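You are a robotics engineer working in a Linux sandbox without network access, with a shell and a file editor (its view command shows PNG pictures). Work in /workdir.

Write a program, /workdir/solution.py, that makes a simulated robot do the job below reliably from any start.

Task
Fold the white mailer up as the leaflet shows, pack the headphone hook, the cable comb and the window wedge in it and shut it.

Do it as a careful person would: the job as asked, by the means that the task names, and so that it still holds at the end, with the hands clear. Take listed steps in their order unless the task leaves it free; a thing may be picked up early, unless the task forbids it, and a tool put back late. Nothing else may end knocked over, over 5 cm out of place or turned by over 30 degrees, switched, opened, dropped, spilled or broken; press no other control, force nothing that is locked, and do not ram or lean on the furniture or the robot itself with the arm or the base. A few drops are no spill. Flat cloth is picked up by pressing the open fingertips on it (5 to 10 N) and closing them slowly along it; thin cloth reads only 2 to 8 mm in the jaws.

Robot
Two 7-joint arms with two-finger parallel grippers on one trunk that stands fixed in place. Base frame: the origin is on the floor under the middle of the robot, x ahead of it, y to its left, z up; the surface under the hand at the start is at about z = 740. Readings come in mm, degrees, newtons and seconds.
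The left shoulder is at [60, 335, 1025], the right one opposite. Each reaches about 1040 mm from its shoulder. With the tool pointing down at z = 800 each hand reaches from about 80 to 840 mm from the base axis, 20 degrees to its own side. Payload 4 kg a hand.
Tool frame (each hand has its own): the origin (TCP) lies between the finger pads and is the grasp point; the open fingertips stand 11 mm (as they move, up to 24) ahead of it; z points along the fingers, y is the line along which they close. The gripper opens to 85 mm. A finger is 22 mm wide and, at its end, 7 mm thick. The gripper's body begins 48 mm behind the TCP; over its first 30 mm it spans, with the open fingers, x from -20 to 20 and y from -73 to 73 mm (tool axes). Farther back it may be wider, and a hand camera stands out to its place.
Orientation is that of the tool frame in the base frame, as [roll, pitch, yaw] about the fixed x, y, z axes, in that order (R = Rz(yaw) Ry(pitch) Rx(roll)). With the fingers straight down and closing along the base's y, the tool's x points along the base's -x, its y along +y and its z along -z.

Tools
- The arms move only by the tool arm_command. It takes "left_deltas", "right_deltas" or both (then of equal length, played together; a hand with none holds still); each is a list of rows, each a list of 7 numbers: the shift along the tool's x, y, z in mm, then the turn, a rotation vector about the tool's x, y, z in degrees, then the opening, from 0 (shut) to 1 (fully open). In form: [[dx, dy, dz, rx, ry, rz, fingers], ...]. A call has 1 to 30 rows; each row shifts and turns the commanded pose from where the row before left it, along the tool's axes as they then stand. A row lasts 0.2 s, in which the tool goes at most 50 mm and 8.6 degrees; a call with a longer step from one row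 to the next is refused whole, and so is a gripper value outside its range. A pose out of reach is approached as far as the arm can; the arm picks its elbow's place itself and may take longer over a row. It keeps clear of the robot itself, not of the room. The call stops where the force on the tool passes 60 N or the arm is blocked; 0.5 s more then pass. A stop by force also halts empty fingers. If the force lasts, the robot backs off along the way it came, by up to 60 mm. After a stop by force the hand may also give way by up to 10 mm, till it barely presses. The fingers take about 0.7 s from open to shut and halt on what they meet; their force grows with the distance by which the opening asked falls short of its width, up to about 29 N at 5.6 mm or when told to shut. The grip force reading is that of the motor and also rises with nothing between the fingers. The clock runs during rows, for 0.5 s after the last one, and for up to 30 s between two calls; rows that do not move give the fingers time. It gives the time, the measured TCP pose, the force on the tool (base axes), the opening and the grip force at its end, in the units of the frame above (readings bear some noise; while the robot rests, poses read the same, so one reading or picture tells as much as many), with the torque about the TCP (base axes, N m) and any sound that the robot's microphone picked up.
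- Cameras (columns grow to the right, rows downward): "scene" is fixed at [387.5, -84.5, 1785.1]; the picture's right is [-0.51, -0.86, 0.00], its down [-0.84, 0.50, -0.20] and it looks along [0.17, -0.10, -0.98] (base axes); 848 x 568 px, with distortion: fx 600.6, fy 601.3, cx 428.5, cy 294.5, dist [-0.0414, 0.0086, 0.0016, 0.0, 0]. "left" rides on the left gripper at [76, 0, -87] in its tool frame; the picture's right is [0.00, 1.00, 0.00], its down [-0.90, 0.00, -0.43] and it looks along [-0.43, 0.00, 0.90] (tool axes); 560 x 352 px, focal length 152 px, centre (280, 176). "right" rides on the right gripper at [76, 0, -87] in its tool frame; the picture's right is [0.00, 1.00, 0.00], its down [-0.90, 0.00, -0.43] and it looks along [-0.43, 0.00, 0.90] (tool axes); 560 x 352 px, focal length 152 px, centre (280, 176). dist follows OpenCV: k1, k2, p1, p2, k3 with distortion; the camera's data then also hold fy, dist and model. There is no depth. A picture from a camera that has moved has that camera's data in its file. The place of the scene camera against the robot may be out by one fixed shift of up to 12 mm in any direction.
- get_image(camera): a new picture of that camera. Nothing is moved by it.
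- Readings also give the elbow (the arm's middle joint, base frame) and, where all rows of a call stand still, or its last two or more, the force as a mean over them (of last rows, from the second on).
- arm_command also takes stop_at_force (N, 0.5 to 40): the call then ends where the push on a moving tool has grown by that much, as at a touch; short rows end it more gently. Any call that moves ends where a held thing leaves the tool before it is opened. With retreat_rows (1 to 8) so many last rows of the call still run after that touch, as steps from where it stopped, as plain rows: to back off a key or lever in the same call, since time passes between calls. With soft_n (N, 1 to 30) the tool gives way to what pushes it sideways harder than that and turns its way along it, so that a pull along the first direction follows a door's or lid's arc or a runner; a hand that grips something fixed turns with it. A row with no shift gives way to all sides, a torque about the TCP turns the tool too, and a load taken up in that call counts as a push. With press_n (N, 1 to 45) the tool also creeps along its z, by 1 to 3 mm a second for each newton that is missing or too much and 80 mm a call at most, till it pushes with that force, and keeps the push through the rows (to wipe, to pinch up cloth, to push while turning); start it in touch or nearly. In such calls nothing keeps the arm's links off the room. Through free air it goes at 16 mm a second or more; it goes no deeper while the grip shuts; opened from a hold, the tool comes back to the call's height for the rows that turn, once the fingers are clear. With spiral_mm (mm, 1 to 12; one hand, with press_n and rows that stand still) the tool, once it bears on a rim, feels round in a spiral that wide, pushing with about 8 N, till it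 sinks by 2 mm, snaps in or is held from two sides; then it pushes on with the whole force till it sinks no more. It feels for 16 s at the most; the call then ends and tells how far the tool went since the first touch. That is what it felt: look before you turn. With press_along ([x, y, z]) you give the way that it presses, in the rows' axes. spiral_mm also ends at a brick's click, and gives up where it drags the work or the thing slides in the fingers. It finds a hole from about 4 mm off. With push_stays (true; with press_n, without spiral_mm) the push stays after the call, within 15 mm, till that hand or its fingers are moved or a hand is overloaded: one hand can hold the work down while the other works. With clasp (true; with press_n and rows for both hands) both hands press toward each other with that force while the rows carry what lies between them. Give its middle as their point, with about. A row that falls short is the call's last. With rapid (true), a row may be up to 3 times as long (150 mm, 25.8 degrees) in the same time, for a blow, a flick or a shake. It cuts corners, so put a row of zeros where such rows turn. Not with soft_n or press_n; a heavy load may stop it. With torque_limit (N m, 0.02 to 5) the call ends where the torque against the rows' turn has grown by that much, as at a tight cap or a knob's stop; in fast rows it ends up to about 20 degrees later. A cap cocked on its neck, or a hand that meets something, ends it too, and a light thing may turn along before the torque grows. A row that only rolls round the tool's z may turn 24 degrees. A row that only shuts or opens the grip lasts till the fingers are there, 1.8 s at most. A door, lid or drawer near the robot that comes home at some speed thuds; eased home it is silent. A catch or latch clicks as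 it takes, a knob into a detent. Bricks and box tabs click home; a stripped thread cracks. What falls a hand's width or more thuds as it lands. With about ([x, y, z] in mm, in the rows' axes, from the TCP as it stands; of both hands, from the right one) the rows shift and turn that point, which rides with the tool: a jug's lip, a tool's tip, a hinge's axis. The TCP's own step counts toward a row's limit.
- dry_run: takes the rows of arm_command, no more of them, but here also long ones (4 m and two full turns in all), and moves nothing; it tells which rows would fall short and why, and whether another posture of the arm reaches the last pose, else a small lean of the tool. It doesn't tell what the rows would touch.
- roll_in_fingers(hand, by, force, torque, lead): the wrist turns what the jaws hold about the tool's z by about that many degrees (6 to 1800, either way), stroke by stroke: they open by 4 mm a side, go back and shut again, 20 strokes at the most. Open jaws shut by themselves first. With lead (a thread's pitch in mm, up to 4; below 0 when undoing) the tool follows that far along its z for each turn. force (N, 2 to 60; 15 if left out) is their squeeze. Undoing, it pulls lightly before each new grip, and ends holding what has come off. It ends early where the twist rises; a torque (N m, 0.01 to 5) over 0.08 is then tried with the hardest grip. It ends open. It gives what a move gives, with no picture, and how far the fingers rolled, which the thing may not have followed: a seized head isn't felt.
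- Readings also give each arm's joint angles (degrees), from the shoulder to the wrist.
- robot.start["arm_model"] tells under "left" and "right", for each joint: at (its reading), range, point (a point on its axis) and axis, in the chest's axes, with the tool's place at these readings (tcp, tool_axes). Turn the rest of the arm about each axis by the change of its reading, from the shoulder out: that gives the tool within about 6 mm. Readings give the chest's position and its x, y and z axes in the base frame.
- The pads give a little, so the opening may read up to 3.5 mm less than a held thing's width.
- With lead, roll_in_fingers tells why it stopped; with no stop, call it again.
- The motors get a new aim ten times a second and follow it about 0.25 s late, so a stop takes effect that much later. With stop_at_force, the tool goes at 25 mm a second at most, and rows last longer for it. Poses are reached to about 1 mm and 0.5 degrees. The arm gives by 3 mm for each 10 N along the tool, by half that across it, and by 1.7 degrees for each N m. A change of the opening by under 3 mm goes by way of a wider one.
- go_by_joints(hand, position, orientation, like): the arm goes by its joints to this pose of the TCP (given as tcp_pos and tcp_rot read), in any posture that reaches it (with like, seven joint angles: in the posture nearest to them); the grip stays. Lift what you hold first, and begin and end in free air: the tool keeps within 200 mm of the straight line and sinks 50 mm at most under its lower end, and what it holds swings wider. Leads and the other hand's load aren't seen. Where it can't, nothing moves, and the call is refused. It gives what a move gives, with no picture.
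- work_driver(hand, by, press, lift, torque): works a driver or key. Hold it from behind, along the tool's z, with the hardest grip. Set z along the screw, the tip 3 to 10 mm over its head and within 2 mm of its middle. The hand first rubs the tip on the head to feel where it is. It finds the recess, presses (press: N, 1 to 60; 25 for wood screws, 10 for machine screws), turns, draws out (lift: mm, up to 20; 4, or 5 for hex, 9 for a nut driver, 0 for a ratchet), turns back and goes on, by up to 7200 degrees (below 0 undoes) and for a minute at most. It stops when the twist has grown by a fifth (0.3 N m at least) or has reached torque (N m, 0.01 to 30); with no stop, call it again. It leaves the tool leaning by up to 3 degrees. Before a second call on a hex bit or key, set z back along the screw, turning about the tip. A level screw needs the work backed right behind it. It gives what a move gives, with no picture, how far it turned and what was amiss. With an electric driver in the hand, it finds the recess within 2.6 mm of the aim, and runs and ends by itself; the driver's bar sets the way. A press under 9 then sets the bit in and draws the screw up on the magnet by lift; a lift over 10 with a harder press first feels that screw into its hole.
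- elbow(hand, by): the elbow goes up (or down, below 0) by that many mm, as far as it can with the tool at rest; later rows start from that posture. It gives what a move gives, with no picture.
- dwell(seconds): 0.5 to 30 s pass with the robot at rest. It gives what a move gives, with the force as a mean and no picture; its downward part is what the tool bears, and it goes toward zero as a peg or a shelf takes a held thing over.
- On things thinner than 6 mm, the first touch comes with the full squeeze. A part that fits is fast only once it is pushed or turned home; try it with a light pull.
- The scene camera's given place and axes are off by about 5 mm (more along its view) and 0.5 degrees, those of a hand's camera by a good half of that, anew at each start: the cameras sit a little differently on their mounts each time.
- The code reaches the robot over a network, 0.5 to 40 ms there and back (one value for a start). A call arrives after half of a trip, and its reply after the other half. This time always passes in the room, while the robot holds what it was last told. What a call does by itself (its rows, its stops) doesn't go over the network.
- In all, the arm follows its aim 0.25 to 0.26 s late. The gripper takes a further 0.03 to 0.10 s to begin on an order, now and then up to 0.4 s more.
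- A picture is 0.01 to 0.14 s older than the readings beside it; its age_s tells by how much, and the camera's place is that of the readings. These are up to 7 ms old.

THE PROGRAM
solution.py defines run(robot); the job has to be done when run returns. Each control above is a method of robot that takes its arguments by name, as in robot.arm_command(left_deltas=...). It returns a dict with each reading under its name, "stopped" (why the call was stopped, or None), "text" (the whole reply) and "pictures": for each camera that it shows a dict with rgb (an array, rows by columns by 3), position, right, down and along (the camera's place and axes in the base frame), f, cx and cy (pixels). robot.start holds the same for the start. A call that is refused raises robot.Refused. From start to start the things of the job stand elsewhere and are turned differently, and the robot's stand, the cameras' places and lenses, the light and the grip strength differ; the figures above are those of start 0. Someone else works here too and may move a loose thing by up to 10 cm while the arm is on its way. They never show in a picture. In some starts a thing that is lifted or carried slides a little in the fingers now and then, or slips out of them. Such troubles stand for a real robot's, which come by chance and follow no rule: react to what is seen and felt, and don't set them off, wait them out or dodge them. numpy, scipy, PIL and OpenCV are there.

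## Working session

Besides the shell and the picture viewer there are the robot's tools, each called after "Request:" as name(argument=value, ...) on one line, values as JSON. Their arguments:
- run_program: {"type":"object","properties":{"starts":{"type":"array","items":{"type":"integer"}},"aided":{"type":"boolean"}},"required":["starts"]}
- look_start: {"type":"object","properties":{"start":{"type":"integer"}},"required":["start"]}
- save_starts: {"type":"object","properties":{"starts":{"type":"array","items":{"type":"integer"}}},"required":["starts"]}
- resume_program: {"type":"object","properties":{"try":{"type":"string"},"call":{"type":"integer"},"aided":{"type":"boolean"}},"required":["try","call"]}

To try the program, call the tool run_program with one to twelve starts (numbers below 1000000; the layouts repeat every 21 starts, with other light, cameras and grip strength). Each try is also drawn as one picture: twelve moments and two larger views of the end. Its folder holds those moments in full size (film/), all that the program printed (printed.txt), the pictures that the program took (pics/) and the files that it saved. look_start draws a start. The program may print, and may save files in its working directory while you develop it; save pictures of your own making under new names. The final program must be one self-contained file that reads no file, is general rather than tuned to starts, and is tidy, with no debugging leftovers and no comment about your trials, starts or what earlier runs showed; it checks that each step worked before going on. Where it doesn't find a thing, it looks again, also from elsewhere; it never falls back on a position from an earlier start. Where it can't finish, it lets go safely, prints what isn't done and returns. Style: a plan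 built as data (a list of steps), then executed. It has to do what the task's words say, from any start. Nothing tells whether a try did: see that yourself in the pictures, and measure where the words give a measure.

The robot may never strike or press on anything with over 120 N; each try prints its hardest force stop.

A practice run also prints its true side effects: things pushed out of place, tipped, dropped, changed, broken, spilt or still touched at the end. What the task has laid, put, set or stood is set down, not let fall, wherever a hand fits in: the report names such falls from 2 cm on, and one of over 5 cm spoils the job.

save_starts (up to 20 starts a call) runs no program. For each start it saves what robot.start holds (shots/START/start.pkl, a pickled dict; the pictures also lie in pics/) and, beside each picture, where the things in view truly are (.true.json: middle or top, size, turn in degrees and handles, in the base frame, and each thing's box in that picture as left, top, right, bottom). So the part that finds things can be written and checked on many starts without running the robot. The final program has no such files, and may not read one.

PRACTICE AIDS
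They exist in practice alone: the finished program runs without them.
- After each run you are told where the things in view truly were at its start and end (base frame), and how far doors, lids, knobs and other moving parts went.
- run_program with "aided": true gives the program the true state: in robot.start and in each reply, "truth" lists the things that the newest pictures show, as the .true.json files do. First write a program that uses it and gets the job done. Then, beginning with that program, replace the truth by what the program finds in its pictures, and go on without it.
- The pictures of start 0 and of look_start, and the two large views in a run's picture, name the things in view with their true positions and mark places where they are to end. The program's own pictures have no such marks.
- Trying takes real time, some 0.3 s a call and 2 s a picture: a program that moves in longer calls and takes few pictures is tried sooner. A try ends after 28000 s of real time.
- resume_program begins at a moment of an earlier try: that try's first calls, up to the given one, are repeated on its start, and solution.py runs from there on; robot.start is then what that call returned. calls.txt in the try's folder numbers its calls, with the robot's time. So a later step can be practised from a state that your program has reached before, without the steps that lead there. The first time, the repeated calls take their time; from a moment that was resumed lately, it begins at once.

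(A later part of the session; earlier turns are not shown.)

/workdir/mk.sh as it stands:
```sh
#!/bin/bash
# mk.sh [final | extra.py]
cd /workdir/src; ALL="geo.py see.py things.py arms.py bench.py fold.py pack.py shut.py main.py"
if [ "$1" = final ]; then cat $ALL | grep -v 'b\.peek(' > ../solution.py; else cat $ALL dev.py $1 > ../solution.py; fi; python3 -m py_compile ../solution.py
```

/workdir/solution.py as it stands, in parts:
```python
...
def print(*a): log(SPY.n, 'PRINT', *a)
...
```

```bash
cd /workdir && sed -E 's/ [fb]e[RL]=[0-9]+//g; s/ (oR|tR|iR|wR|F)=[0-9]+//g; s/ z74[0-9] tilt.*//; s/ e\[[^]]*\]//g' runs/069_start528/log.txt | tail -n +4 | grep -v -E "stand_back|draw_out|rise|hold_side t|leave_inner t" | cut -c1-130
```

```text
318 bend_inner t=455 |- [-75.4 2. 32.5] F[-0.2 -0.9 2.2] g40
320 PEEK half down oL=90 tL=99 iL=33 | err[ 0.7 -0.2  0.1]
held_open False
325 LOOK leave_inner B=85 oL=49? tL=60/52 iL=11 | [586.1  -6.5 -92.1] q0.40 err[-0.9  0.5 -0.1]
332 LOOK run B=85? oL=51 tL=59/52 iL=8/13 | [585.2  -5.4 -91.8] q0.45 err[-1.8  1.6  0.2]
332 STEP roll the left wall in
339 LOOK hold_side/90 B=85 L=-6/-1/90 oL=51? tL=58/52 iL=6/13 | [595.7  -4.4 -92.8] q0.33 err[ 5.7  1.6 -0.8]
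340 roll_side t=478 |- [-180.5 -0.6 98.5] F[ 0.5 -0.3 -0.4] g48
341 roll_side t=480 |- [-150.6 -0.5 57.7] F[-0.7 1. -0.8] g48
342 roll_side t=482 |- [-71.3 -1. 53.4] F[ 0.7 -0.2 0.9] g53
344 PEEK upright oL=88 tL=88 iL=20 | err[ 5.7  0.6 -1.8]
345 roll_side t=484 |- [-76.2 1.7 30.8] F[ 1.3 -0.5 1. ] g40
347 PEEK half down oL=89 tL=98 iL=44 | err[ 5.7  0.6 -0.8]
348 latch_side t=486 |- [-80.1 2.8 13.9] F[0.9 0.1 1.9] g30
349 latch_side t=487 |- [-84.5 3.1 11.8] F[ 2.8 -0.5 2.8] g22
350 latch_side t=488 |- [-89.5 2.5 12.5] F[2.1 0.7 1.3] g10
352 PEEK squeezed B=87 oL=90 tL=71 iL=109 | err[ 4.7  0.6 -0.8]
353 latch_side t=490 |- [-89.9 41. 22.1] F[-0.2 -1.1 -0.3] g13 heard: click, click
354 latch_side t=492 |- [-90. 42.1 18.2] F[-0.5 0.5 9.5] g9
355 latch_side t=494 |- [-89.6 42.6 17.7] F[-2.8 -5.4 24.4] g9
356 latch_side t=496 |- [-89.1 43.7 16.5] F[ -5.3 -10.3 34.9] g9
357 latch_side t=498 |- [-88.1 40.5 10.7] F[-3.6 -8.2 27.2] g30
358 latch_side t=499 |- [-94.4 30. 19.2] F[-0.8 -0.3 -0.5] g30
359 release_side t=500 |- [-94.8 -9.7 83.3] F[ 0.2 0.1 -0.6] g34
360 release_side t=502 |+ [ 91.3 -18.4 97.6] F[ 0.8 -0.4 0. ] g34
364 LOOK close_side B=85? oL=86 | [594.9  -6.4 -90.1] q0.40 err[-0.1  0.6 -0.1]
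RESULT True
```

```bash
cd /workdir && ./mk.sh final && cp solution.py tmp/solution_070.py && wc -l solution.py && grep -n -i -E "peek|pickle|truth|open\(|imwrite|\.save|aided" solution.py; diff tmp/solution_066.py solution.py; python3 -c "import ast;ast.parse(open('solution.py').read());print('ok')"
```

```text
1640 solution.py
699:    def held_open(self, side, by):
1180:    if b.held_open(s, 9):
698a699,707
>     def held_open(self, side, by):
>         """Whether something keeps the fingers so much wider than asked, once they have had time to get there."""
>         def wider():
>             return self.arms.gap(self.hands[side]) > self.shifted(side)[2] + by
> 
>         if wider():
>             self.move({side: [self.shifted(side)] * 6})
>         return wider()
> 
1171c1180
<     if b.arms.gap(b.hands[s]) > b.shifted(s)[2] + 9:
---
>     if b.held_open(s, 9):
1207c1216
<     bent = b.angles[named('top', s)] + b.angles[named('inner', s)] > 70
---
>     bent = b.angles[named('top', s)] + b.angles[named('inner', s)] > 40
ok
```

Request:
run_program(starts=[631,632,633,636,637,638,641,642,644,645,646,649], aided=false)

```text
start 631: the program ran to its end; ended at 666 s after 475 calls; force stops 0; side effects: none; picture: runs/070_start631/film.png
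truly, at the start (base frame, mm): white mailer middle [551.0, 77.0, 741.0], turned -78.0 degrees; headphone hook middle [447.0, -199.0, 748.0], turned 17.0 degrees; white mailer inside top [555.0, 78.0, 743.0], turned -78.0 degrees; cable comb middle [655.0, 297.0, 748.0], turned -34.0 degrees; window wedge middle [651.0, -187.0, 748.0], turned 119.0 degrees; white mailer right inner wall middle [592.0, -113.0, 741.0], turned to 0.0 degrees (shut 90.0, open 0.0); white mailer right wall top middle [585.0, -79.0, 741.0], turned to 0.0 degrees (shut 90.0, open 0.0); white mailer right front ear middle [491.0, -53.0, 741.0], turned to -0.0 degrees (shut 90.0, open 0.0); white mailer left inner wall middle [511.0, 267.0, 741.0], turned to 0.0 degrees (shut 90.0, open 0.0); white mailer right outer wall middle [578.0, -45.0, 741.0], turned to -0.0 degrees (shut 90.0, open 0.0); white mailer left wall top middle [518.0, 234.0, 741.0], turned to 0.0 degrees (shut 90.0, open 0.0); white mailer left outer wall middle [525.0, 200.0, 741.0], turned to -0.0 degrees (shut 90.0, open 0.0); white mailer left front ear middle [443.0, 172.0, 741.0], turned to -0.0 degrees (shut 90.0, open 0.0); white mailer left back ear middle [612.0, 208.0, 741.0], turned to 0.0 degrees (shut 90.0, open 0.0); white mailer right back ear middle [660.0, -17.0, 741.0], turned to 0.0 degrees (shut 90.0, open 0.0); white mailer front wall middle [466.0, 59.0, 741.0], turned to 0.0 degrees (shut 90.0, open 0.0)
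truly, at the end (base frame, mm): white mailer middle [572.0, 19.0, 741.0], turned -88.0 degrees; white mailer left wall top middle [569.0, 109.0, 804.0], turned to 93.3 degrees (shut 90.0, open 0.0); white mailer right wall top middle [574.0, -71.0, 804.0], turned to 91.5 degrees (shut 90.0, open 0.0); white mailer left outer wall middle [569.0, 113.0, 773.0], turned to 89.6 degrees (shut 90.0, open 0.0); white mailer right outer wall middle [574.0, -74.0, 773.0], turned to 89.6 degrees (shut 90.0, open 0.0); white mailer left lid wing middle [570.0, 99.0, 781.0], turned to 96.6 degrees (shut 90.0, open 0.0); white mailer left inner wall middle [569.0, 106.0, 773.0], turned to 86.0 degrees (shut 90.0, open 0.0); white mailer right lid wing middle [575.0, -59.0, 781.0], turned to 98.0 degrees (shut 90.0, open 0.0); white mailer right inner wall middle [574.0, -67.0, 773.0], turned to 87.8 degrees (shut 90.0, open 0.0); white mailer lid middle [573.0, 19.0, 804.0], turned to 90.0 degrees (shut 90.0, open 0.0); white mailer tuck flap middle [518.0, 18.0, 775.0], turned to 89.5 degrees (shut 90.0, open 0.0); white mailer front wall middle [515.0, 18.0, 773.0], turned to 88.5 degrees (shut 90.0, open 0.0); white mailer back wall middle [628.0, 21.0, 773.0], turned to 90.6 degrees (shut 90.0, open 0.0)
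truly, parts that move: white mailer right inner wall turns from 90 (shut) to 0 (open) degrees: 0 at the start, 0 to 121.7 on the way, 87.8 at the end; white mailer right wall top turns from 90 (shut) to 0 (open) degrees: 0 at the start, 0 to 94.7 on the way, 91.5 at the end; white mailer right front ear turns from 90 (shut) to 0 (open) degrees: -0 at the start, -3.8 to 159 on the way, 89.6 at the end; white mailer left inner wall turns from 90 (shut) to 0 (open) degrees: 0 at the start, 0 to 109.4 on the way, 86 at the end; white mailer right outer wall turns from 90 (shut) to 0 (open) degrees: -0 at the start, -0 to 90.4 on the way, 89.6 at the end; white mailer left wall top turns from 90 (shut) to 0 (open) degrees: 0 at the start, -1.3 to 98.9 on the way, 93.3 at the end; white mailer left outer wall turns from 90 (shut) to 0 (open) degrees: -0 at the start, -0.1 to 90.4 on the way, 89.6 at the end; white mailer left front ear turns from 90 (shut) to 0 (open) degrees: -0 at the start, -3.8 to 162 on the way, 89.5 at the end
The mailer is folded, packed and shut.

start 632: the program ran to its end; ended at 653 s after 473 calls; force stops 0; side effects: none; picture: runs/070_start632/film.png
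truly, at the start (base frame, mm): white mailer middle [507.0, -36.0, 741.0], turned -88.0 degrees; headphone hook middle [770.0, -282.0, 748.0], turned 11.0 degrees; white mailer inside top [511.0, -36.0, 743.0], turned -88.0 degrees; cable comb middle [653.0, 182.0, 748.0], turned 59.0 degrees; window wedge middle [686.0, -258.0, 748.0], turned -109.0 degrees; white mailer left inner wall middle [500.0, 158.0, 741.0], turned to 0.0 degrees (shut 90.0, open 0.0); white mailer left wall top middle [501.0, 124.0, 741.0], turned to 0.0 degrees (shut 90.0, open 0.0); white mailer left outer wall middle [502.0, 89.0, 741.0], turned to -0.0 degrees (shut 90.0, open 0.0); white mailer left back ear middle [589.0, 82.0, 741.0], turned to 0.0 degrees (shut 90.0, open 0.0); white mailer left front ear middle [416.0, 76.0, 741.0], turned to -0.0 degrees (shut 90.0, open 0.0); white mailer right inner wall middle [513.0, -230.0, 741.0], turned to 0.0 degrees (shut 90.0, open 0.0); white mailer right wall top middle [512.0, -196.0, 741.0], turned to 0.0 degrees (shut 90.0, open 0.0); white mailer left lid wing middle [678.0, 75.0, 741.0], turned to 0.0 degrees (shut 90.0, open 0.0); white mailer right front ear middle [424.0, -154.0, 741.0], turned to -0.0 degrees (shut 90.0, open 0.0); white mailer right outer wall middle [511.0, -161.0, 741.0], turned to -0.0 degrees (shut 90.0, open 0.0); white mailer back wall middle [595.0, -33.0, 741.0], turned to -0.0 degrees (shut 90.0, open 0.0)
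truly, at the end (base frame, mm): white mailer middle [576.0, -4.0, 741.0], turned -88.0 degrees; white mailer left wall top middle [573.0, 86.0, 804.0], turned to 93.0 degrees (shut 90.0, open 0.0); white mailer right wall top middle [580.0, -94.0, 805.0], turned to 90.1 degrees (shut 90.0, open 0.0); white mailer left outer wall middle [572.0, 89.0, 773.0], turned to 89.6 degrees (shut 90.0, open 0.0); white mailer right outer wall middle [580.0, -98.0, 773.0], turned to 89.5 degrees (shut 90.0, open 0.0); white mailer left inner wall middle [573.0, 82.0, 773.0], turned to 86.3 degrees (shut 90.0, open 0.0); white mailer right inner wall middle [580.0, -91.0, 774.0], turned to 89.2 degrees (shut 90.0, open 0.0); white mailer right lid wing middle [583.0, -85.0, 779.0], turned to 92.6 degrees (shut 90.0, open 0.0); white mailer lid middle [579.0, -4.0, 802.0], turned to 93.2 degrees (shut 90.0, open 0.0); white mailer front wall middle [519.0, -7.0, 773.0], turned to 87.8 degrees (shut 90.0, open 0.0); white mailer tuck flap middle [524.0, -7.0, 772.0], turned to 86.1 degrees (shut 90.0, open 0.0); white mailer back wall middle [633.0, -2.0, 773.0], turned to 89.0 degrees (shut 90.0, open 0.0)
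truly, parts that move: white mailer left inner wall turns from 90 (shut) to 0 (open) degrees: 0 at the start, 0 to 108.9 on the way, 86.3 at the end; white mailer left wall top turns from 90 (shut) to 0 (open) degrees: 0 at the start, -1.3 to 99 on the way, 93 at the end; white mailer left outer wall turns from 90 (shut) to 0 (open) degrees: -0 at the start, -0.1 to 90.4 on the way, 89.6 at the end; white mailer left back ear turns from 90 (shut) to 0 (open) degrees: 0 at the start, -33.6 to 155.9 on the way, 89.5 at the end; white mailer left front ear turns from 90 (shut) to 0 (open) degrees: -0 at the start, -4.6 to 163.1 on the way, 89.5 at the end; white mailer right inner wall turns from 90 (shut) to 0 (open) degrees: 0 at the start, 0 to 118.7 on the way, 89.2 at the end; white mailer right wall top turns from 90 (shut) to 0 (open) degrees: 0 at the start, 0 to 93 on the way, 90.1 at the end; white mailer left lid wing turns from 90 (shut) to 0 (open) degrees: 0 at the start, -0.9 to 171.6 on the way, 99.5 at the end
The mailer is folded, packed and shut.

start 633: the program ran to its end; ended at 642 s after 462 calls; force stops 0; side effects: none; picture: runs/070_start633/film.png
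truly, at the start (base frame, mm): white mailer middle [442.0, -50.0, 741.0], turned -81.0 degrees; headphone hook middle [517.0, -354.0, 748.0], turned -140.0 degrees; white mailer inside top [446.0, -49.0, 743.0], turned -81.0 degrees; cable comb middle [777.0, 229.0, 748.0], turned 151.0 degrees; window wedge middle [733.0, -222.0, 748.0], turned -152.0 degrees; white mailer right inner wall middle [472.0, -242.0, 741.0], turned to 0.0 degrees (shut 90.0, open 0.0); white mailer left inner wall middle [413.0, 142.0, 741.0], turned to 0.0 degrees (shut 90.0, open 0.0); white mailer left wall top middle [418.0, 108.0, 741.0], turned to 0.0 degrees (shut 90.0, open 0.0); white mailer left outer wall middle [424.0, 74.0, 741.0], turned to -0.0 degrees (shut 90.0, open 0.0); white mailer right wall top middle [467.0, -208.0, 741.0], turned to 0.0 degrees (shut 90.0, open 0.0); white mailer left back ear middle [511.0, 77.0, 741.0], turned to 0.0 degrees (shut 90.0, open 0.0); white mailer right outer wall middle [461.0, -174.0, 741.0], turned to -0.0 degrees (shut 90.0, open 0.0); white mailer right front ear middle [374.0, -177.0, 741.0], turned to -0.0 degrees (shut 90.0, open 0.0); white mailer left front ear middle [339.0, 51.0, 741.0], turned to -0.0 degrees (shut 90.0, open 0.0); white mailer left lid wing middle [599.0, 80.0, 741.0], turned to 0.0 degrees (shut 90.0, open 0.0); white mailer right back ear middle [545.0, -151.0, 741.0], turned to 0.0 degrees (shut 90.0, open 0.0)
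truly, at the end (base frame, mm): white mailer middle [579.0, 9.0, 741.0], turned -87.0 degrees; white mailer left wall top middle [573.0, 99.0, 804.0], turned to 93.4 degrees (shut 90.0, open 0.0); white mailer right wall top middle [584.0, -81.0, 804.0], turned to 91.5 degrees (shut 90.0, open 0.0); white mailer left outer wall middle [573.0, 102.0, 773.0], turned to 89.6 degrees (shut 90.0, open 0.0); white mailer right outer wall middle [584.0, -85.0, 773.0], turned to 89.6 degrees (shut 90.0, open 0.0); white mailer left inner wall middle [574.0, 95.0, 773.0], turned to 85.9 degrees (shut 90.0, open 0.0); white mailer left lid wing middle [578.0, 87.0, 781.0], turned to 99.7 degrees (shut 90.0, open 0.0); white mailer right inner wall middle [584.0, -78.0, 773.0], turned to 87.9 degrees (shut 90.0, open 0.0); white mailer right lid wing middle [587.0, -71.0, 781.0], turned to 95.6 degrees (shut 90.0, open 0.0); white mailer lid middle [582.0, 9.0, 804.0], turned to 92.6 degrees (shut 90.0, open 0.0); white mailer tuck flap middle [526.0, 6.0, 775.0], turned to 86.7 degrees (shut 90.0, open 0.0); white mailer front wall middle [522.0, 5.0, 773.0], turned to 89.3 degrees (shut 90.0, open 0.0); white mailer back wall middle [636.0, 12.0, 773.0], turned to 88.1 degrees (shut 90.0, open 0.0)
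truly, parts that move: white mailer right inner wall turns from 90 (shut) to 0 (open) degrees: 0 at the start, 0 to 121 on the way, 87.9 at the end; white mailer left inner wall turns from 90 (shut) to 0 (open) degrees: 0 at the start, 0 to 109.5 on the way, 85.9 at the end; white mailer left wall top turns from 90 (shut) to 0 (open) degrees: 0 at the start, -1.3 to 98.8 on the way, 93.4 at the end; white mailer left outer wall turns from 90 (shut) to 0 (open) degrees: -0 at the start, -0.1 to 90.4 on the way, 89.6 at the end; white mailer right wall top turns from 90 (shut) to 0 (open) degrees: 0 at the start, 0 to 93.5 on the way, 91.5 at the end; white mailer left back ear turns from 90 (shut) to 0 (open) degrees: 0 at the start, -39.3 to 156.1 on the way, 89.5 at the end; white mailer right outer wall turns from 90 (shut) to 0 (open) degrees: -0 at the start, -0 to 90.4 on the way, 89.6 at the end; white mailer right front ear turns from 90 (shut) to 0 (open) degrees: -0 at the start, -4.5 to 157.4 on the way, 89.5 at the end
The mailer is folded, packed and shut.

start 636: the program ran to its end; ended at 634 s after 464 calls; force stops 0; side effects: none; picture: runs/070_start636/film.png
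truly, at the start (base frame, mm): white mailer middle [472.0, -72.0, 741.0], turned -72.0 degrees; headphone hook middle [585.0, -369.0, 748.0], turned -111.0 degrees; white mailer inside top [475.0, -71.0, 743.0], turned -72.0 degrees; cable comb middle [480.0, 174.0, 748.0], turned 112.0 degrees; window wedge middle [695.0, -216.0, 748.0], turned 77.0 degrees; white mailer left back ear middle [518.0, 64.0, 741.0], turned to 0.0 degrees (shut 90.0, open 0.0); white mailer left lid wing middle [605.0, 83.0, 741.0], turned to 0.0 degrees (shut 90.0, open 0.0); white mailer left outer wall middle [432.0, 47.0, 741.0], turned to -0.0 degrees (shut 90.0, open 0.0); white mailer left wall top middle [422.0, 80.0, 741.0], turned to 0.0 degrees (shut 90.0, open 0.0); white mailer left inner wall middle [411.0, 112.0, 741.0], turned to 0.0 degrees (shut 90.0, open 0.0); white mailer back wall middle [555.0, -44.0, 741.0], turned to -0.0 degrees (shut 90.0, open 0.0); white mailer lid middle [637.0, -17.0, 741.0], turned to -0.0 degrees (shut 90.0, open 0.0); white mailer tuck flap middle [716.0, 9.0, 741.0], turned to -0.0 degrees (shut 90.0, open 0.0); white mailer left front ear middle [353.0, 10.0, 741.0], turned to -0.0 degrees (shut 90.0, open 0.0); white mailer front wall middle [388.0, -99.0, 741.0], turned to 0.0 degrees (shut 90.0, open 0.0); white mailer right lid wing middle [671.0, -117.0, 741.0], turned to 0.0 degrees (shut 90.0, open 0.0)
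truly, at the end (base frame, mm): white mailer middle [567.0, 4.0, 741.0], turned -86.0 degrees; white mailer right wall top middle [573.0, -86.0, 805.0], turned to 85.0 degrees (shut 90.0, open 0.0); white mailer left wall top middle [561.0, 94.0, 805.0], turned to 89.4 degrees (shut 90.0, open 0.0); white mailer right outer wall middle [573.0, -90.0, 773.0], turned to 89.6 degrees (shut 90.0, open 0.0); white mailer left outer wall middle [561.0, 97.0, 773.0], turned to 89.5 degrees (shut 90.0, open 0.0); white mailer right inner wall middle [573.0, -83.0, 774.0], turned to 94.3 degrees (shut 90.0, open 0.0); white mailer right lid wing middle [576.0, -75.0, 781.0], turned to 97.1 degrees (shut 90.0, open 0.0); white mailer left inner wall middle [561.0, 90.0, 774.0], turned to 89.9 degrees (shut 90.0, open 0.0); white mailer left lid wing middle [565.0, 82.0, 781.0], turned to 99.7 degrees (shut 90.0, open 0.0); white mailer lid middle [571.0, 4.0, 804.0], turned to 92.3 degrees (shut 90.0, open 0.0); white mailer tuck flap middle [515.0, 0.0, 776.0], turned to 87.0 degrees (shut 90.0, open 0.0); white mailer front wall middle [510.0, 0.0, 773.0], turned to 89.2 degrees (shut 90.0, open 0.0); white mailer back wall middle [625.0, 8.0, 773.0], turned to 88.0 degrees (shut 90.0, open 0.0); leaflet middle [870.0, 3.0, 873.0], turned -94.0 degrees
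truly, parts that move: white mailer left back ear turns from 90 (shut) to 0 (open) degrees: 0 at the start, -35.8 to 156.9 on the way, 89.5 at the end; white mailer left lid wing turns from 90 (shut) to 0 (open) degrees: 0 at the start, 0 to 171.9 on the way, 99.7 at the end; white mailer left outer wall turns from 90 (shut) to 0 (open) degrees: -0 at the start, -0.1 to 90.4 on the way, 89.5 at the end; white mailer left wall top turns from 90 (shut) to 0 (open) degrees: 0 at the start, -1.3 to 91.1 on the way, 89.4 at the end; white mailer left inner wall turns from 90 (shut) to 0 (open) degrees: 0 at the start, 0 to 108.9 on the way, 89.9 at the end; white mailer back wall turns from 90 (shut) to 0 (open) degrees: -0 at the start, -0.1 to 150.2 on the way, 88 at the end; white mailer lid turns from 90 (shut) to 0 (open) degrees: -0 at the start, -10 to 92.3 on the way, 92.3 at the end; white mailer tuck flap turns from 90 (shut) to 0 (open) degrees: -0 at the start, -0.2 to 115.4 on the way, 87 at the end
The mailer is folded, packed and shut.

start 637: the program ran to its end; ended at 678 s after 497 calls; force stops 0; side effects: none; picture: runs/070_start637/film.png
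truly, at the start (base frame, mm): white mailer middle [556.0, -2.0, 741.0], turned -102.0 degrees; headphone hook middle [588.0, -302.0, 748.0], turned 16.0 degrees; white mailer inside top [560.0, -3.0, 743.0], turned -102.0 degrees; cable comb middle [584.0, 279.0, 748.0], turned -111.0 degrees; window wedge middle [688.0, -238.0, 748.0], turned -16.0 degrees; white mailer right inner wall middle [516.0, -192.0, 741.0], turned to 0.0 degrees (shut 90.0, open 0.0); white mailer right wall top middle [523.0, -159.0, 741.0], turned to 0.0 degrees (shut 90.0, open 0.0); white mailer right outer wall middle [530.0, -124.0, 741.0], turned to -0.0 degrees (shut 90.0, open 0.0); white mailer right front ear middle [447.0, -97.0, 741.0], turned to -0.0 degrees (shut 90.0, open 0.0); white mailer right back ear middle [617.0, -132.0, 741.0], turned to 0.0 degrees (shut 90.0, open 0.0); white mailer left front ear middle [495.0, 128.0, 741.0], turned to -0.0 degrees (shut 90.0, open 0.0); white mailer left inner wall middle [596.0, 188.0, 741.0], turned to 0.0 degrees (shut 90.0, open 0.0); white mailer left wall top middle [589.0, 154.0, 741.0], turned to 0.0 degrees (shut 90.0, open 0.0); white mailer left outer wall middle [582.0, 120.0, 741.0], turned to -0.0 degrees (shut 90.0, open 0.0); white mailer right lid wing middle [705.0, -141.0, 741.0], turned to 0.0 degrees (shut 90.0, open 0.0); white mailer front wall middle [470.0, 16.0, 741.0], turned to 0.0 degrees (shut 90.0, open 0.0)
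truly, at the end (base frame, mm): white mailer middle [585.0, 10.0, 741.0], turned -89.0 degrees; white mailer right wall top middle [586.0, -81.0, 805.0], turned to 89.5 degrees (shut 90.0, open 0.0); white mailer left wall top middle [584.0, 100.0, 804.0], turned to 93.6 degrees (shut 90.0, open 0.0); white mailer right outer wall middle [586.0, -84.0, 773.0], turned to 89.6 degrees (shut 90.0, open 0.0); white mailer left outer wall middle [584.0, 103.0, 773.0], turned to 89.6 degrees (shut 90.0, open 0.0); white mailer right lid wing middle [589.0, -72.0, 781.0], turned to 91.0 degrees (shut 90.0, open 0.0); white mailer left inner wall middle [584.0, 96.0, 773.0], turned to 85.7 degrees (shut 90.0, open 0.0); white mailer left lid wing middle [587.0, 88.0, 781.0], turned to 97.9 degrees (shut 90.0, open 0.0); white mailer lid middle [588.0, 10.0, 804.0], turned to 91.8 degrees (shut 90.0, open 0.0); white mailer tuck flap middle [532.0, 9.0, 775.0], turned to 87.6 degrees (shut 90.0, open 0.0); white mailer front wall middle [528.0, 9.0, 773.0], turned to 89.4 degrees (shut 90.0, open 0.0); white mailer back wall middle [642.0, 10.0, 773.0], turned to 88.8 degrees (shut 90.0, open 0.0)
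truly, parts that move: white mailer right inner wall turns from 90 (shut) to 0 (open) degrees: 0 at the start, 0 to 121 on the way, 89.9 at the end; white mailer right wall top turns from 90 (shut) to 0 (open) degrees: 0 at the start, 0 to 92.5 on the way, 89.5 at the end; white mailer right outer wall turns from 90 (shut) to 0 (open) degrees: -0 at the start, -0 to 90.4 on the way, 89.6 at the end; white mailer right front ear turns from 90 (shut) to 0 (open) degrees: -0 at the start, -4.1 to 158.4 on the way, 89.5 at the end; white mailer right back ear turns from 90 (shut) to 0 (open) degrees: 0 at the start, -32.6 to 156 on the way, 89.5 at the end; white mailer left front ear turns from 90 (shut) to 0 (open) degrees: -0 at the start, -4.1 to 161.6 on the way, 89.5 at the end; white mailer left inner wall turns from 90 (shut) to 0 (open) degrees: 0 at the start, 0 to 109.3 on the way, 85.7 at the end; white mailer left wall top turns from 90 (shut) to 0 (open) degrees: 0 at the start, -1.2 to 98.2 on the way, 93.6 at the end
fold the front wall up: the front panel stands at only -1 degrees
The mailer is folded, packed and shut.

start 638: the program ran to its end; ended at 786 s after 604 calls; force stops 0; side effects: none; picture: runs/070_start638/film.png
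truly, at the start (base frame, mm): white mailer middle [634.0, 8.0, 741.0], turned 74.0 degrees; headphone hook middle [572.0, -291.0, 748.0], turned -46.0 degrees; white mailer inside top [631.0, 9.0, 743.0], turned 74.0 degrees; cable comb middle [572.0, 311.0, 748.0], turned 18.0 degrees; window wedge middle [713.0, -199.0, 748.0], turned 47.0 degrees; white mailer right lid wing middle [496.0, 158.0, 741.0], turned to 0.0 degrees (shut 90.0, open 0.0); white mailer right back ear middle [583.0, 143.0, 741.0], turned to 0.0 degrees (shut 90.0, open 0.0); white mailer left inner wall middle [580.0, -178.0, 741.0], turned to 0.0 degrees (shut 90.0, open 0.0); white mailer left wall top middle [590.0, -145.0, 741.0], turned to 0.0 degrees (shut 90.0, open 0.0); white mailer lid middle [467.0, 57.0, 741.0], turned to -0.0 degrees (shut 90.0, open 0.0); white mailer tuck flap middle [388.0, 80.0, 741.0], turned to -0.0 degrees (shut 90.0, open 0.0); white mailer left back ear middle [519.0, -78.0, 741.0], turned to 0.0 degrees (shut 90.0, open 0.0); white mailer left outer wall middle [599.0, -112.0, 741.0], turned to -0.0 degrees (shut 90.0, open 0.0); white mailer right wall top middle [679.0, 162.0, 741.0], turned to 0.0 degrees (shut 90.0, open 0.0); white mailer right inner wall middle [689.0, 194.0, 741.0], turned to 0.0 degrees (shut 90.0, open 0.0); white mailer back wall middle [550.0, 33.0, 741.0], turned to -0.0 degrees (shut 90.0, open 0.0)
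truly, at the end (base frame, mm): white mailer middle [548.0, -24.0, 741.0], turned -88.0 degrees; headphone hook middle [552.0, -70.0, 751.0], turned 3.0 degrees; white mailer inside top [552.0, -24.0, 743.0], turned -88.0 degrees; cable comb middle [549.0, 29.0, 751.0], turned 2.0 degrees; window wedge middle [549.0, -22.0, 751.0], turned -168.0 degrees; white mailer right lid wing middle [589.0, -101.0, 861.0], turned to 98.3 degrees (shut 90.0, open 0.0); white mailer right wall top middle [551.0, -114.0, 804.0], turned to 92.3 degrees (shut 90.0, open 0.0); white mailer left lid wing middle [583.0, 56.0, 861.0], turned to 98.0 degrees (shut 90.0, open 0.0); white mailer left wall top middle [544.0, 66.0, 804.0], turned to 92.8 degrees (shut 90.0, open 0.0); white mailer right outer wall middle [551.0, -117.0, 773.0], turned to 89.6 degrees (shut 90.0, open 0.0); white mailer right inner wall middle [551.0, -110.0, 773.0], turned to 87.1 degrees (shut 90.0, open 0.0); white mailer left outer wall middle [544.0, 70.0, 773.0], turned to 89.6 degrees (shut 90.0, open 0.0); white mailer left inner wall middle [544.0, 62.0, 773.0], turned to 86.5 degrees (shut 90.0, open 0.0); white mailer tuck flap middle [589.0, -22.0, 930.0], turned to 58.5 degrees (shut 90.0, open 0.0); white mailer lid middle [609.0, -21.0, 859.0], turned to -0.3 degrees (shut 90.0, open 0.0); white mailer front wall middle [491.0, -26.0, 773.0], turned to 89.1 degrees (shut 90.0, open 0.0)
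truly, parts that move: white mailer right lid wing turns from 90 (shut) to 0 (open) degrees: 0 at the start, 0 to 171.1 on the way, 98.3 at the end; white mailer right back ear turns from 90 (shut) to 0 (open) degrees: 0 at the start, -33.7 to 156 on the way, 90 at the end; white mailer left inner wall turns from 90 (shut) to 0 (open) degrees: 0 at the start, 0 to 109.3 on the way, 86.5 at the end; white mailer left wall top turns from 90 (shut) to 0 (open) degrees: 0 at the start, -1.2 to 98.8 on the way, 92.8 at the end; white mailer lid turns from 90 (shut) to 0 (open) degrees: -0 at the start, -6.5 to 9.1 on the way, -0.3 at the end; white mailer tuck flap turns from 90 (shut) to 0 (open) degrees: -0 at the start, -0.9 to 110 on the way, 58.5 at the end; white mailer left back ear turns from 90 (shut) to 0 (open) degrees: 0 at the start, -33.7 to 156.8 on the way, 89.5 at the end; white mailer left outer wall turns from 90 (shut) to 0 (open) degrees: -0 at the start, -0.1 to 90.4 on the way, 89.6 at the end
shut the lid: the mailer is not seen where it should be
shut the lid: the mailer is not seen where it should be
shut the lid: the mailer is not seen where it should be
shut the lid: the mailer is not seen where it should be
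Not done: shut the lid

start 641: the program ran to its end; ended at 682 s after 476 calls; force stops 0; side effects: none; picture: runs/070_start641/film.png
truly, at the start (base frame, mm): white mailer middle [584.0, -64.0, 741.0], turned -64.0 degrees; headphone hook middle [798.0, -350.0, 748.0], turned 21.0 degrees; white mailer inside top [587.0, -62.0, 743.0], turned -64.0 degrees; cable comb middle [782.0, 189.0, 748.0], turned -16.0 degrees; window wedge middle [802.0, -247.0, 748.0], turned 69.0 degrees; white mailer left inner wall middle [497.0, 110.0, 741.0], turned to 0.0 degrees (shut 90.0, open 0.0); white mailer left wall top middle [513.0, 79.0, 741.0], turned to 0.0 degrees (shut 90.0, open 0.0); white mailer left outer wall middle [528.0, 48.0, 741.0], turned to -0.0 degrees (shut 90.0, open 0.0); white mailer left front ear middle [455.0, 1.0, 741.0], turned to -0.0 degrees (shut 90.0, open 0.0); white mailer right front ear middle [558.0, -205.0, 741.0], turned to -0.0 degrees (shut 90.0, open 0.0); white mailer left back ear middle [610.0, 78.0, 741.0], turned to 0.0 degrees (shut 90.0, open 0.0); white mailer right inner wall middle [670.0, -237.0, 741.0], turned to 0.0 degrees (shut 90.0, open 0.0); white mailer right wall top middle [655.0, -207.0, 741.0], turned to 0.0 degrees (shut 90.0, open 0.0); white mailer right outer wall middle [640.0, -176.0, 741.0], turned to -0.0 degrees (shut 90.0, open 0.0); white mailer front wall middle [505.0, -103.0, 741.0], turned to 0.0 degrees (shut 90.0, open 0.0); white mailer left lid wing middle [693.0, 108.0, 741.0], turned to 0.0 degrees (shut 90.0, open 0.0)
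truly, at the end (base frame, mm): white mailer middle [586.0, -11.0, 741.0], turned -90.0 degrees; white mailer left wall top middle [585.0, 79.0, 804.0], turned to 92.6 degrees (shut 90.0, open 0.0); white mailer right wall top middle [586.0, -102.0, 805.0], turned to 90.3 degrees (shut 90.0, open 0.0); white mailer left outer wall middle [585.0, 82.0, 773.0], turned to 89.6 degrees (shut 90.0, open 0.0); white mailer right outer wall middle [586.0, -105.0, 773.0], turned to 89.6 degrees (shut 90.0, open 0.0); white mailer left lid wing middle [587.0, 68.0, 782.0], turned to 97.6 degrees (shut 90.0, open 0.0); white mailer left inner wall middle [585.0, 75.0, 773.0], turned to 86.7 degrees (shut 90.0, open 0.0); white mailer right lid wing middle [588.0, -91.0, 781.0], turned to 95.1 degrees (shut 90.0, open 0.0); white mailer right inner wall middle [586.0, -98.0, 773.0], turned to 89.0 degrees (shut 90.0, open 0.0); white mailer lid middle [588.0, -11.0, 805.0], turned to 90.1 degrees (shut 90.0, open 0.0); white mailer tuck flap middle [533.0, -12.0, 777.0], turned to 89.4 degrees (shut 90.0, open 0.0); white mailer front wall middle [529.0, -12.0, 773.0], turned to 89.3 degrees (shut 90.0, open 0.0); white mailer back wall middle [642.0, -11.0, 773.0], turned to 89.9 degrees (shut 90.0, open 0.0)
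truly, parts that move: white mailer left inner wall turns from 90 (shut) to 0 (open) degrees: 0 at the start, 0 to 109.4 on the way, 86.7 at the end; white mailer left wall top turns from 90 (shut) to 0 (open) degrees: 0 at the start, -1.2 to 99.4 on the way, 92.6 at the end; white mailer left outer wall turns from 90 (shut) to 0 (open) degrees: -0 at the start, -0 to 90.4 on the way, 89.6 at the end; white mailer left front ear turns from 90 (shut) to 0 (open) degrees: -0 at the start, -4.9 to 159.3 on the way, 89.5 at the end; white mailer right front ear turns from 90 (shut) to 0 (open) degrees: -0 at the start, -4.9 to 159.7 on the way, 89.5 at the end; white mailer left back ear turns from 90 (shut) to 0 (open) degrees: 0 at the start, -33.2 to 159.4 on the way, 89.5 at the end; white mailer right inner wall turns from 90 (shut) to 0 (open) degrees: 0 at the start, 0 to 121.9 on the way, 89 at the end; white mailer right wall top turns from 90 (shut) to 0 (open) degrees: 0 at the start, 0 to 93.9 on the way, 90.3 at the end
The mailer is folded, packed and shut.

start 642: the program ran to its end; ended at 678 s after 488 calls; force stops 0; side effects: none; picture: runs/070_start642/film.png
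truly, at the start (base frame, mm): white mailer middle [428.0, -5.0, 741.0], turned -81.0 degrees; headphone hook middle [621.0, -182.0, 748.0], turned 178.0 degrees; white mailer inside top [432.0, -4.0, 743.0], turned -81.0 degrees; cable comb middle [664.0, 193.0, 748.0], turned -92.0 degrees; window wedge middle [427.0, -323.0, 748.0], turned 177.0 degrees; white mailer left back ear middle [496.0, 122.0, 741.0], turned to 0.0 degrees (shut 90.0, open 0.0); white mailer left lid wing middle [585.0, 125.0, 741.0], turned to 0.0 degrees (shut 90.0, open 0.0); white mailer back wall middle [515.0, 8.0, 741.0], turned to -0.0 degrees (shut 90.0, open 0.0); white mailer lid middle [601.0, 21.0, 741.0], turned to -0.0 degrees (shut 90.0, open 0.0); white mailer left outer wall middle [409.0, 118.0, 741.0], turned to -0.0 degrees (shut 90.0, open 0.0); white mailer left wall top middle [404.0, 153.0, 741.0], turned to 0.0 degrees (shut 90.0, open 0.0); white mailer left inner wall middle [399.0, 187.0, 741.0], turned to 0.0 degrees (shut 90.0, open 0.0); white mailer tuck flap middle [682.0, 34.0, 741.0], turned to -0.0 degrees (shut 90.0, open 0.0); white mailer left front ear middle [325.0, 96.0, 741.0], turned to -0.0 degrees (shut 90.0, open 0.0); white mailer right lid wing middle [617.0, -83.0, 741.0], turned to 0.0 degrees (shut 90.0, open 0.0); white mailer right back ear middle [531.0, -106.0, 741.0], turned to 0.0 degrees (shut 90.0, open 0.0)
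truly, at the end (base frame, mm): white mailer middle [570.0, 8.0, 741.0], turned -86.0 degrees; white mailer right wall top middle [575.0, -82.0, 805.0], turned to 82.8 degrees (shut 90.0, open 0.0); white mailer left wall top middle [564.0, 98.0, 805.0], turned to 88.3 degrees (shut 90.0, open 0.0); white mailer right outer wall middle [576.0, -85.0, 773.0], turned to 89.6 degrees (shut 90.0, open 0.0); white mailer left outer wall middle [564.0, 101.0, 773.0], turned to 89.6 degrees (shut 90.0, open 0.0); white mailer right inner wall middle [575.0, -78.0, 774.0], turned to 96.5 degrees (shut 90.0, open 0.0); white mailer left inner wall middle [564.0, 94.0, 774.0], turned to 91.0 degrees (shut 90.0, open 0.0); white mailer right lid wing middle [576.0, -70.0, 780.0], turned to 98.9 degrees (shut 90.0, open 0.0); white mailer lid middle [571.0, 8.0, 803.0], turned to 91.4 degrees (shut 90.0, open 0.0); white mailer tuck flap middle [516.0, 5.0, 774.0], turned to 88.1 degrees (shut 90.0, open 0.0); white mailer front wall middle [513.0, 4.0, 773.0], turned to 89.4 degrees (shut 90.0, open 0.0); white mailer back wall middle [626.0, 12.0, 773.0], turned to 90.0 degrees (shut 90.0, open 0.0); leaflet middle [865.0, -2.0, 873.0], turned -88.0 degrees
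truly, parts that move: white mailer left back ear turns from 90 (shut) to 0 (open) degrees: 0 at the start, -37.3 to 158 on the way, 89.5 at the end; white mailer left lid wing turns from 90 (shut) to 0 (open) degrees: 0 at the start, 0 to 170.3 on the way, 98.1 at the end; white mailer back wall turns from 90 (shut) to 0 (open) degrees: -0 at the start, -0.2 to 150.6 on the way, 90 at the end; white mailer lid turns from 90 (shut) to 0 (open) degrees: -0 at the start, -9.8 to 91.4 on the way, 91.4 at the end; white mailer left outer wall turns from 90 (shut) to 0 (open) degrees: -0 at the start, -0 to 90.4 on the way, 89.6 at the end; white mailer left wall top turns from 90 (shut) to 0 (open) degrees: 0 at the start, -1.2 to 90 on the way, 88.3 at the end; white mailer left inner wall turns from 90 (shut) to 0 (open) degrees: 0 at the start, 0 to 109.6 on the way, 91 at the end; white mailer tuck flap turns from 90 (shut) to 0 (open) degrees: -0 at the start, -0 to 115.5 on the way, 88.1 at the end
The mailer is folded, packed and shut.

start 644: the program ran to its end; ended at 659 s after 478 calls; force stops 0; side effects: none; picture: runs/070_start644/film.png
truly, at the start (base frame, mm): white mailer middle [574.0, -22.0, 741.0], turned -93.0 degrees; headphone hook middle [887.0, -226.0, 748.0], turned 110.0 degrees; white mailer inside top [578.0, -23.0, 743.0], turned -93.0 degrees; cable comb middle [852.0, 176.0, 748.0], turned -141.0 degrees; window wedge middle [709.0, -256.0, 748.0], turned -105.0 degrees; white mailer left front ear middle [494.0, 97.0, 741.0], turned to -0.0 degrees (shut 90.0, open 0.0); white mailer left wall top middle [583.0, 137.0, 741.0], turned to 0.0 degrees (shut 90.0, open 0.0); white mailer left outer wall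 middle [581.0, 102.0, 741.0], turned to -0.0 degrees (shut 90.0, open 0.0); white mailer left inner wall middle [585.0, 171.0, 741.0], turned to 0.0 degrees (shut 90.0, open 0.0); white mailer left back ear middle [667.0, 88.0, 741.0], turned to 0.0 degrees (shut 90.0, open 0.0); white mailer front wall middle [487.0, -18.0, 741.0], turned to -0.0 degrees (shut 90.0, open 0.0); white mailer back wall middle [662.0, -27.0, 741.0], turned to -0.0 degrees (shut 90.0, open 0.0); white mailer left lid wing middle [754.0, 73.0, 741.0], turned to 0.0 degrees (shut 90.0, open 0.0); white mailer right front ear middle [481.0, -132.0, 741.0], turned to -0.0 degrees (shut 90.0, open 0.0); white mailer right inner wall middle [564.0, -216.0, 741.0], turned to 0.0 degrees (shut 90.0, open 0.0); white mailer right wall top middle [566.0, -182.0, 741.0], turned to 0.0 degrees (shut 90.0, open 0.0)
truly, at the end (base frame, mm): white mailer middle [564.0, 1.0, 741.0], turned -87.0 degrees; white mailer right wall top middle [569.0, -89.0, 805.0], turned to 84.1 degrees (shut 90.0, open 0.0); white mailer left wall top middle [559.0, 91.0, 805.0], turned to 89.8 degrees (shut 90.0, open 0.0); white mailer right outer wall middle [570.0, -92.0, 773.0], turned to 89.6 degrees (shut 90.0, open 0.0); white mailer left outer wall middle [559.0, 95.0, 773.0], turned to 89.6 degrees (shut 90.0, open 0.0); white mailer right lid wing middle [569.0, -78.0, 781.0], turned to 95.8 degrees (shut 90.0, open 0.0); white mailer right inner wall middle [569.0, -85.0, 774.0], turned to 95.3 degrees (shut 90.0, open 0.0); white mailer left inner wall middle [559.0, 88.0, 774.0], turned to 89.5 degrees (shut 90.0, open 0.0); white mailer lid middle [565.0, 1.0, 804.0], turned to 89.6 degrees (shut 90.0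, open 0.0); white mailer tuck flap middle [510.0, -2.0, 775.0], turned to 89.9 degrees (shut 90.0, open 0.0); white mailer front wall middle [507.0, -2.0, 773.0], turned to 88.2 degrees (shut 90.0, open 0.0); white mailer back wall middle [620.0, 5.0, 773.0], turned to 91.2 degrees (shut 90.0, open 0.0)
truly, parts that move: white mailer left front ear turns from 90 (shut) to 0 (open) degrees: -0 at the start, -4.5 to 163.3 on the way, 89.5 at the end; white mailer left wall top turns from 90 (shut) to 0 (open) degrees: 0 at the start, -1.3 to 90.7 on the way, 89.8 at the end; white mailer left outer wall turns from 90 (shut) to 0 (open) degrees: -0 at the start, -0.1 to 90.4 on the way, 89.6 at the end; white mailer left inner wall turns from 90 (shut) to 0 (open) degrees: 0 at the start, 0 to 109.6 on the way, 89.5 at the end; white mailer left back ear turns from 90 (shut) to 0 (open) degrees: 0 at the start, -33.5 to 155.4 on the way, 89.5 at the end; white mailer front wall turns from 90 (shut) to 0 (open) degrees: -0 at the start, -0.1 to 137 on the way, 88.2 at the end; white mailer back wall turns from 90 (shut) to 0 (open) degrees: -0 at the start, -0.1 to 149.7 on the way, 91.2 at the end; white mailer left lid wing turns from 90 (shut) to 0 (open) degrees: 0 at the start, 0 to 170.4 on the way, 98.4 at the end
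The mailer is folded, packed and shut.

start 645: the program ran to its end; ended at 673 s after 477 calls; force stops 0; side effects: none; picture: runs/070_start645/film.png
truly, at the start (base frame, mm): white mailer middle [564.0, -50.0, 741.0], turned -69.0 degrees; headphone hook middle [837.0, -325.0, 748.0], turned -39.0 degrees; white mailer inside top [568.0, -48.0, 743.0], turned -69.0 degrees; cable comb middle [806.0, 175.0, 748.0], turned 60.0 degrees; window wedge middle [775.0, -232.0, 748.0], turned 33.0 degrees; white mailer right inner wall middle [635.0, -230.0, 741.0], turned to 0.0 degrees (shut 90.0, open 0.0); white mailer right front ear middle [525.0, -188.0, 741.0], turned to -0.0 degrees (shut 90.0, open 0.0); white mailer right wall top middle [622.0, -198.0, 741.0], turned to 0.0 degrees (shut 90.0, open 0.0); white mailer right outer wall middle [610.0, -166.0, 741.0], turned to -0.0 degrees (shut 90.0, open 0.0); white mailer right back ear middle [687.0, -125.0, 741.0], turned to 0.0 degrees (shut 90.0, open 0.0); white mailer front wall middle [482.0, -82.0, 741.0], turned to 0.0 degrees (shut 90.0, open 0.0); white mailer left inner wall middle [493.0, 131.0, 741.0], turned to 0.0 degrees (shut 90.0, open 0.0); white mailer left wall top middle [506.0, 99.0, 741.0], turned to 0.0 degrees (shut 90.0, open 0.0); white mailer left outer wall middle [518.0, 67.0, 741.0], turned to -0.0 degrees (shut 90.0, open 0.0); white mailer left front ear middle [441.0, 26.0, 741.0], turned to -0.0 degrees (shut 90.0, open 0.0); white mailer back wall middle [646.0, -17.0, 741.0], turned to -0.0 degrees (shut 90.0, open 0.0)
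truly, at the end (base frame, mm): white mailer middle [578.0, -7.0, 741.0], turned -89.0 degrees; white mailer right wall top middle [580.0, -97.0, 804.0], turned to 93.0 degrees (shut 90.0, open 0.0); white mailer left wall top middle [576.0, 84.0, 804.0], turned to 92.7 degrees (shut 90.0, open 0.0); white mailer right outer wall middle [581.0, -100.0, 773.0], turned to 89.6 degrees (shut 90.0, open 0.0); white mailer left outer wall middle [576.0, 87.0, 773.0], turned to 89.6 degrees (shut 90.0, open 0.0); white mailer right lid wing middle [581.0, -86.0, 780.0], turned to 95.4 degrees (shut 90.0, open 0.0); white mailer right inner wall middle [580.0, -93.0, 773.0], turned to 86.3 degrees (shut 90.0, open 0.0); white mailer left inner wall middle [576.0, 80.0, 773.0], turned to 86.6 degrees (shut 90.0, open 0.0); white mailer lid middle [578.0, -7.0, 803.0], turned to 90.3 degrees (shut 90.0, open 0.0); white mailer tuck flap middle [524.0, -8.0, 774.0], turned to 89.3 degrees (shut 90.0, open 0.0); white mailer front wall middle [521.0, -8.0, 773.0], turned to 89.0 degrees (shut 90.0, open 0.0); white mailer back wall middle [634.0, -5.0, 773.0], turned to 91.2 degrees (shut 90.0, open 0.0)
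truly, parts that move: white mailer right inner wall turns from 90 (shut) to 0 (open) degrees: 0 at the start, 0 to 121.6 on the way, 86.3 at the end; white mailer right front ear turns from 90 (shut) to 0 (open) degrees: -0 at the start, -2.3 to 162.2 on the way, 89.5 at the end; white mailer right wall top turns from 90 (shut) to 0 (open) degrees: 0 at the start, 0 to 94.1 on the way, 93 at the end; white mailer right outer wall turns from 90 (shut) to 0 (open) degrees: -0 at the start, -0 to 90.4 on the way, 89.6 at the end; white mailer right back ear turns from 90 (shut) to 0 (open) degrees: 0 at the start, -32.3 to 155.9 on the way, 89.5 at the end; white mailer front wall turns from 90 (shut) to 0 (open) degrees: 0 at the start, 0 to 135.6 on the way, 89 at the end; white mailer left inner wall turns from 90 (shut) to 0 (open) degrees: 0 at the start, 0 to 109.2 on the way, 86.6 at the end; white mailer left wall top turns from 90 (shut) to 0 (open) degrees: 0 at the start, -1.2 to 98.4 on the way, 92.7 at the end
The mailer is folded, packed and shut.

start 646: the program ran to its end; ended at 677 s after 476 calls; force stops 0; side effects: none; picture: runs/070_start646/film.png
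truly, at the start (base frame, mm): white mailer middle [553.0, 5.0, 741.0], turned -92.0 degrees; headphone hook middle [752.0, -206.0, 748.0], turned -44.0 degrees; white mailer inside top [557.0, 5.0, 743.0], turned -92.0 degrees; cable comb middle [785.0, 262.0, 748.0], turned -1.0 degrees; window wedge middle [653.0, -333.0, 748.0], turned 82.0 degrees; white mailer left inner wall middle [560.0, 199.0, 741.0], turned to 0.0 degrees (shut 90.0, open 0.0); white mailer left wall top middle [559.0, 165.0, 741.0], turned to 0.0 degrees (shut 90.0, open 0.0); white mailer left front ear middle [471.0, 123.0, 741.0], turned to -0.0 degrees (shut 90.0, open 0.0); white mailer left outer wall middle [558.0, 130.0, 741.0], turned to -0.0 degrees (shut 90.0, open 0.0); white mailer left back ear middle [644.0, 117.0, 741.0], turned to 0.0 degrees (shut 90.0, open 0.0); white mailer right inner wall middle [546.0, -189.0, 741.0], turned to 0.0 degrees (shut 90.0, open 0.0); white mailer front wall middle [466.0, 8.0, 741.0], turned to 0.0 degrees (shut 90.0, open 0.0); white mailer right wall top middle [548.0, -155.0, 741.0], turned to 0.0 degrees (shut 90.0, open 0.0); white mailer right outer wall middle [549.0, -120.0, 741.0], turned to -0.0 degrees (shut 90.0, open 0.0); white mailer left lid wing middle [732.0, 104.0, 741.0], turned to 0.0 degrees (shut 90.0, open 0.0); white mailer back wall middle [641.0, 2.0, 741.0], turned to -0.0 degrees (shut 90.0, open 0.0)
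truly, at the end (base frame, mm): white mailer middle [568.0, 11.0, 741.0], turned -90.0 degrees; white mailer right wall top middle [568.0, -79.0, 805.0], turned to 86.8 degrees (shut 90.0, open 0.0); white mailer left wall top middle [568.0, 102.0, 805.0], turned to 89.0 degrees (shut 90.0, open 0.0); white mailer right outer wall middle [568.0, -82.0, 773.0], turned to 89.6 degrees (shut 90.0, open 0.0); white mailer left outer wall middle [568.0, 105.0, 773.0], turned to 89.6 degrees (shut 90.0, open 0.0); white mailer right inner wall middle [568.0, -75.0, 774.0], turned to 92.5 degrees (shut 90.0, open 0.0); white mailer right lid wing middle [571.0, -67.0, 780.0], turned to 98.1 degrees (shut 90.0, open 0.0); white mailer left inner wall middle [568.0, 98.0, 774.0], turned to 90.3 degrees (shut 90.0, open 0.0); white mailer lid middle [571.0, 11.0, 803.0], turned to 92.4 degrees (shut 90.0, open 0.0); white mailer front wall middle [511.0, 11.0, 773.0], turned to 89.0 degrees (shut 90.0, open 0.0); white mailer tuck flap middle [515.0, 11.0, 773.0], turned to 87.0 degrees (shut 90.0, open 0.0); white mailer back wall middle [625.0, 11.0, 773.0], turned to 89.2 degrees (shut 90.0, open 0.0)
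truly, parts that move: white mailer left inner wall turns from 90 (shut) to 0 (open) degrees: 0 at the start, 0 to 110 on the way, 90.3 at the end; white mailer left wall top turns from 90 (shut) to 0 (open) degrees: 0 at the start, -1.2 to 90.1 on the way, 89 at the end; white mailer left front ear turns from 90 (shut) to 0 (open) degrees: -0 at the start, -1.4 to 161.1 on the way, 89.5 at the end; white mailer left outer wall turns from 90 (shut) to 0 (open) degrees: -0 at the start, -0.1 to 90.4 on the way, 89.6 at the end; white mailer left back ear turns from 90 (shut) to 0 (open) degrees: 0 at the start, -34.7 to 156.3 on the way, 89.5 at the end; white mailer right inner wall turns from 90 (shut) to 0 (open) degrees: 0 at the start, 0 to 120.5 on the way, 92.5 at the end; white mailer front wall turns from 90 (shut) to 0 (open) degrees: 0 at the start, 0 to 135.1 on the way, 89 at the end; white mailer right wall top turns from 90 (shut) to 0 (open) degrees: 0 at the start, 0 to 87.9 on the way, 86.8 at the end
The mailer is folded, packed and shut.

start 649: the program ran to its end; ended at 673 s after 501 calls; force stops 0; side effects: none; picture: runs/070_start649/film.png
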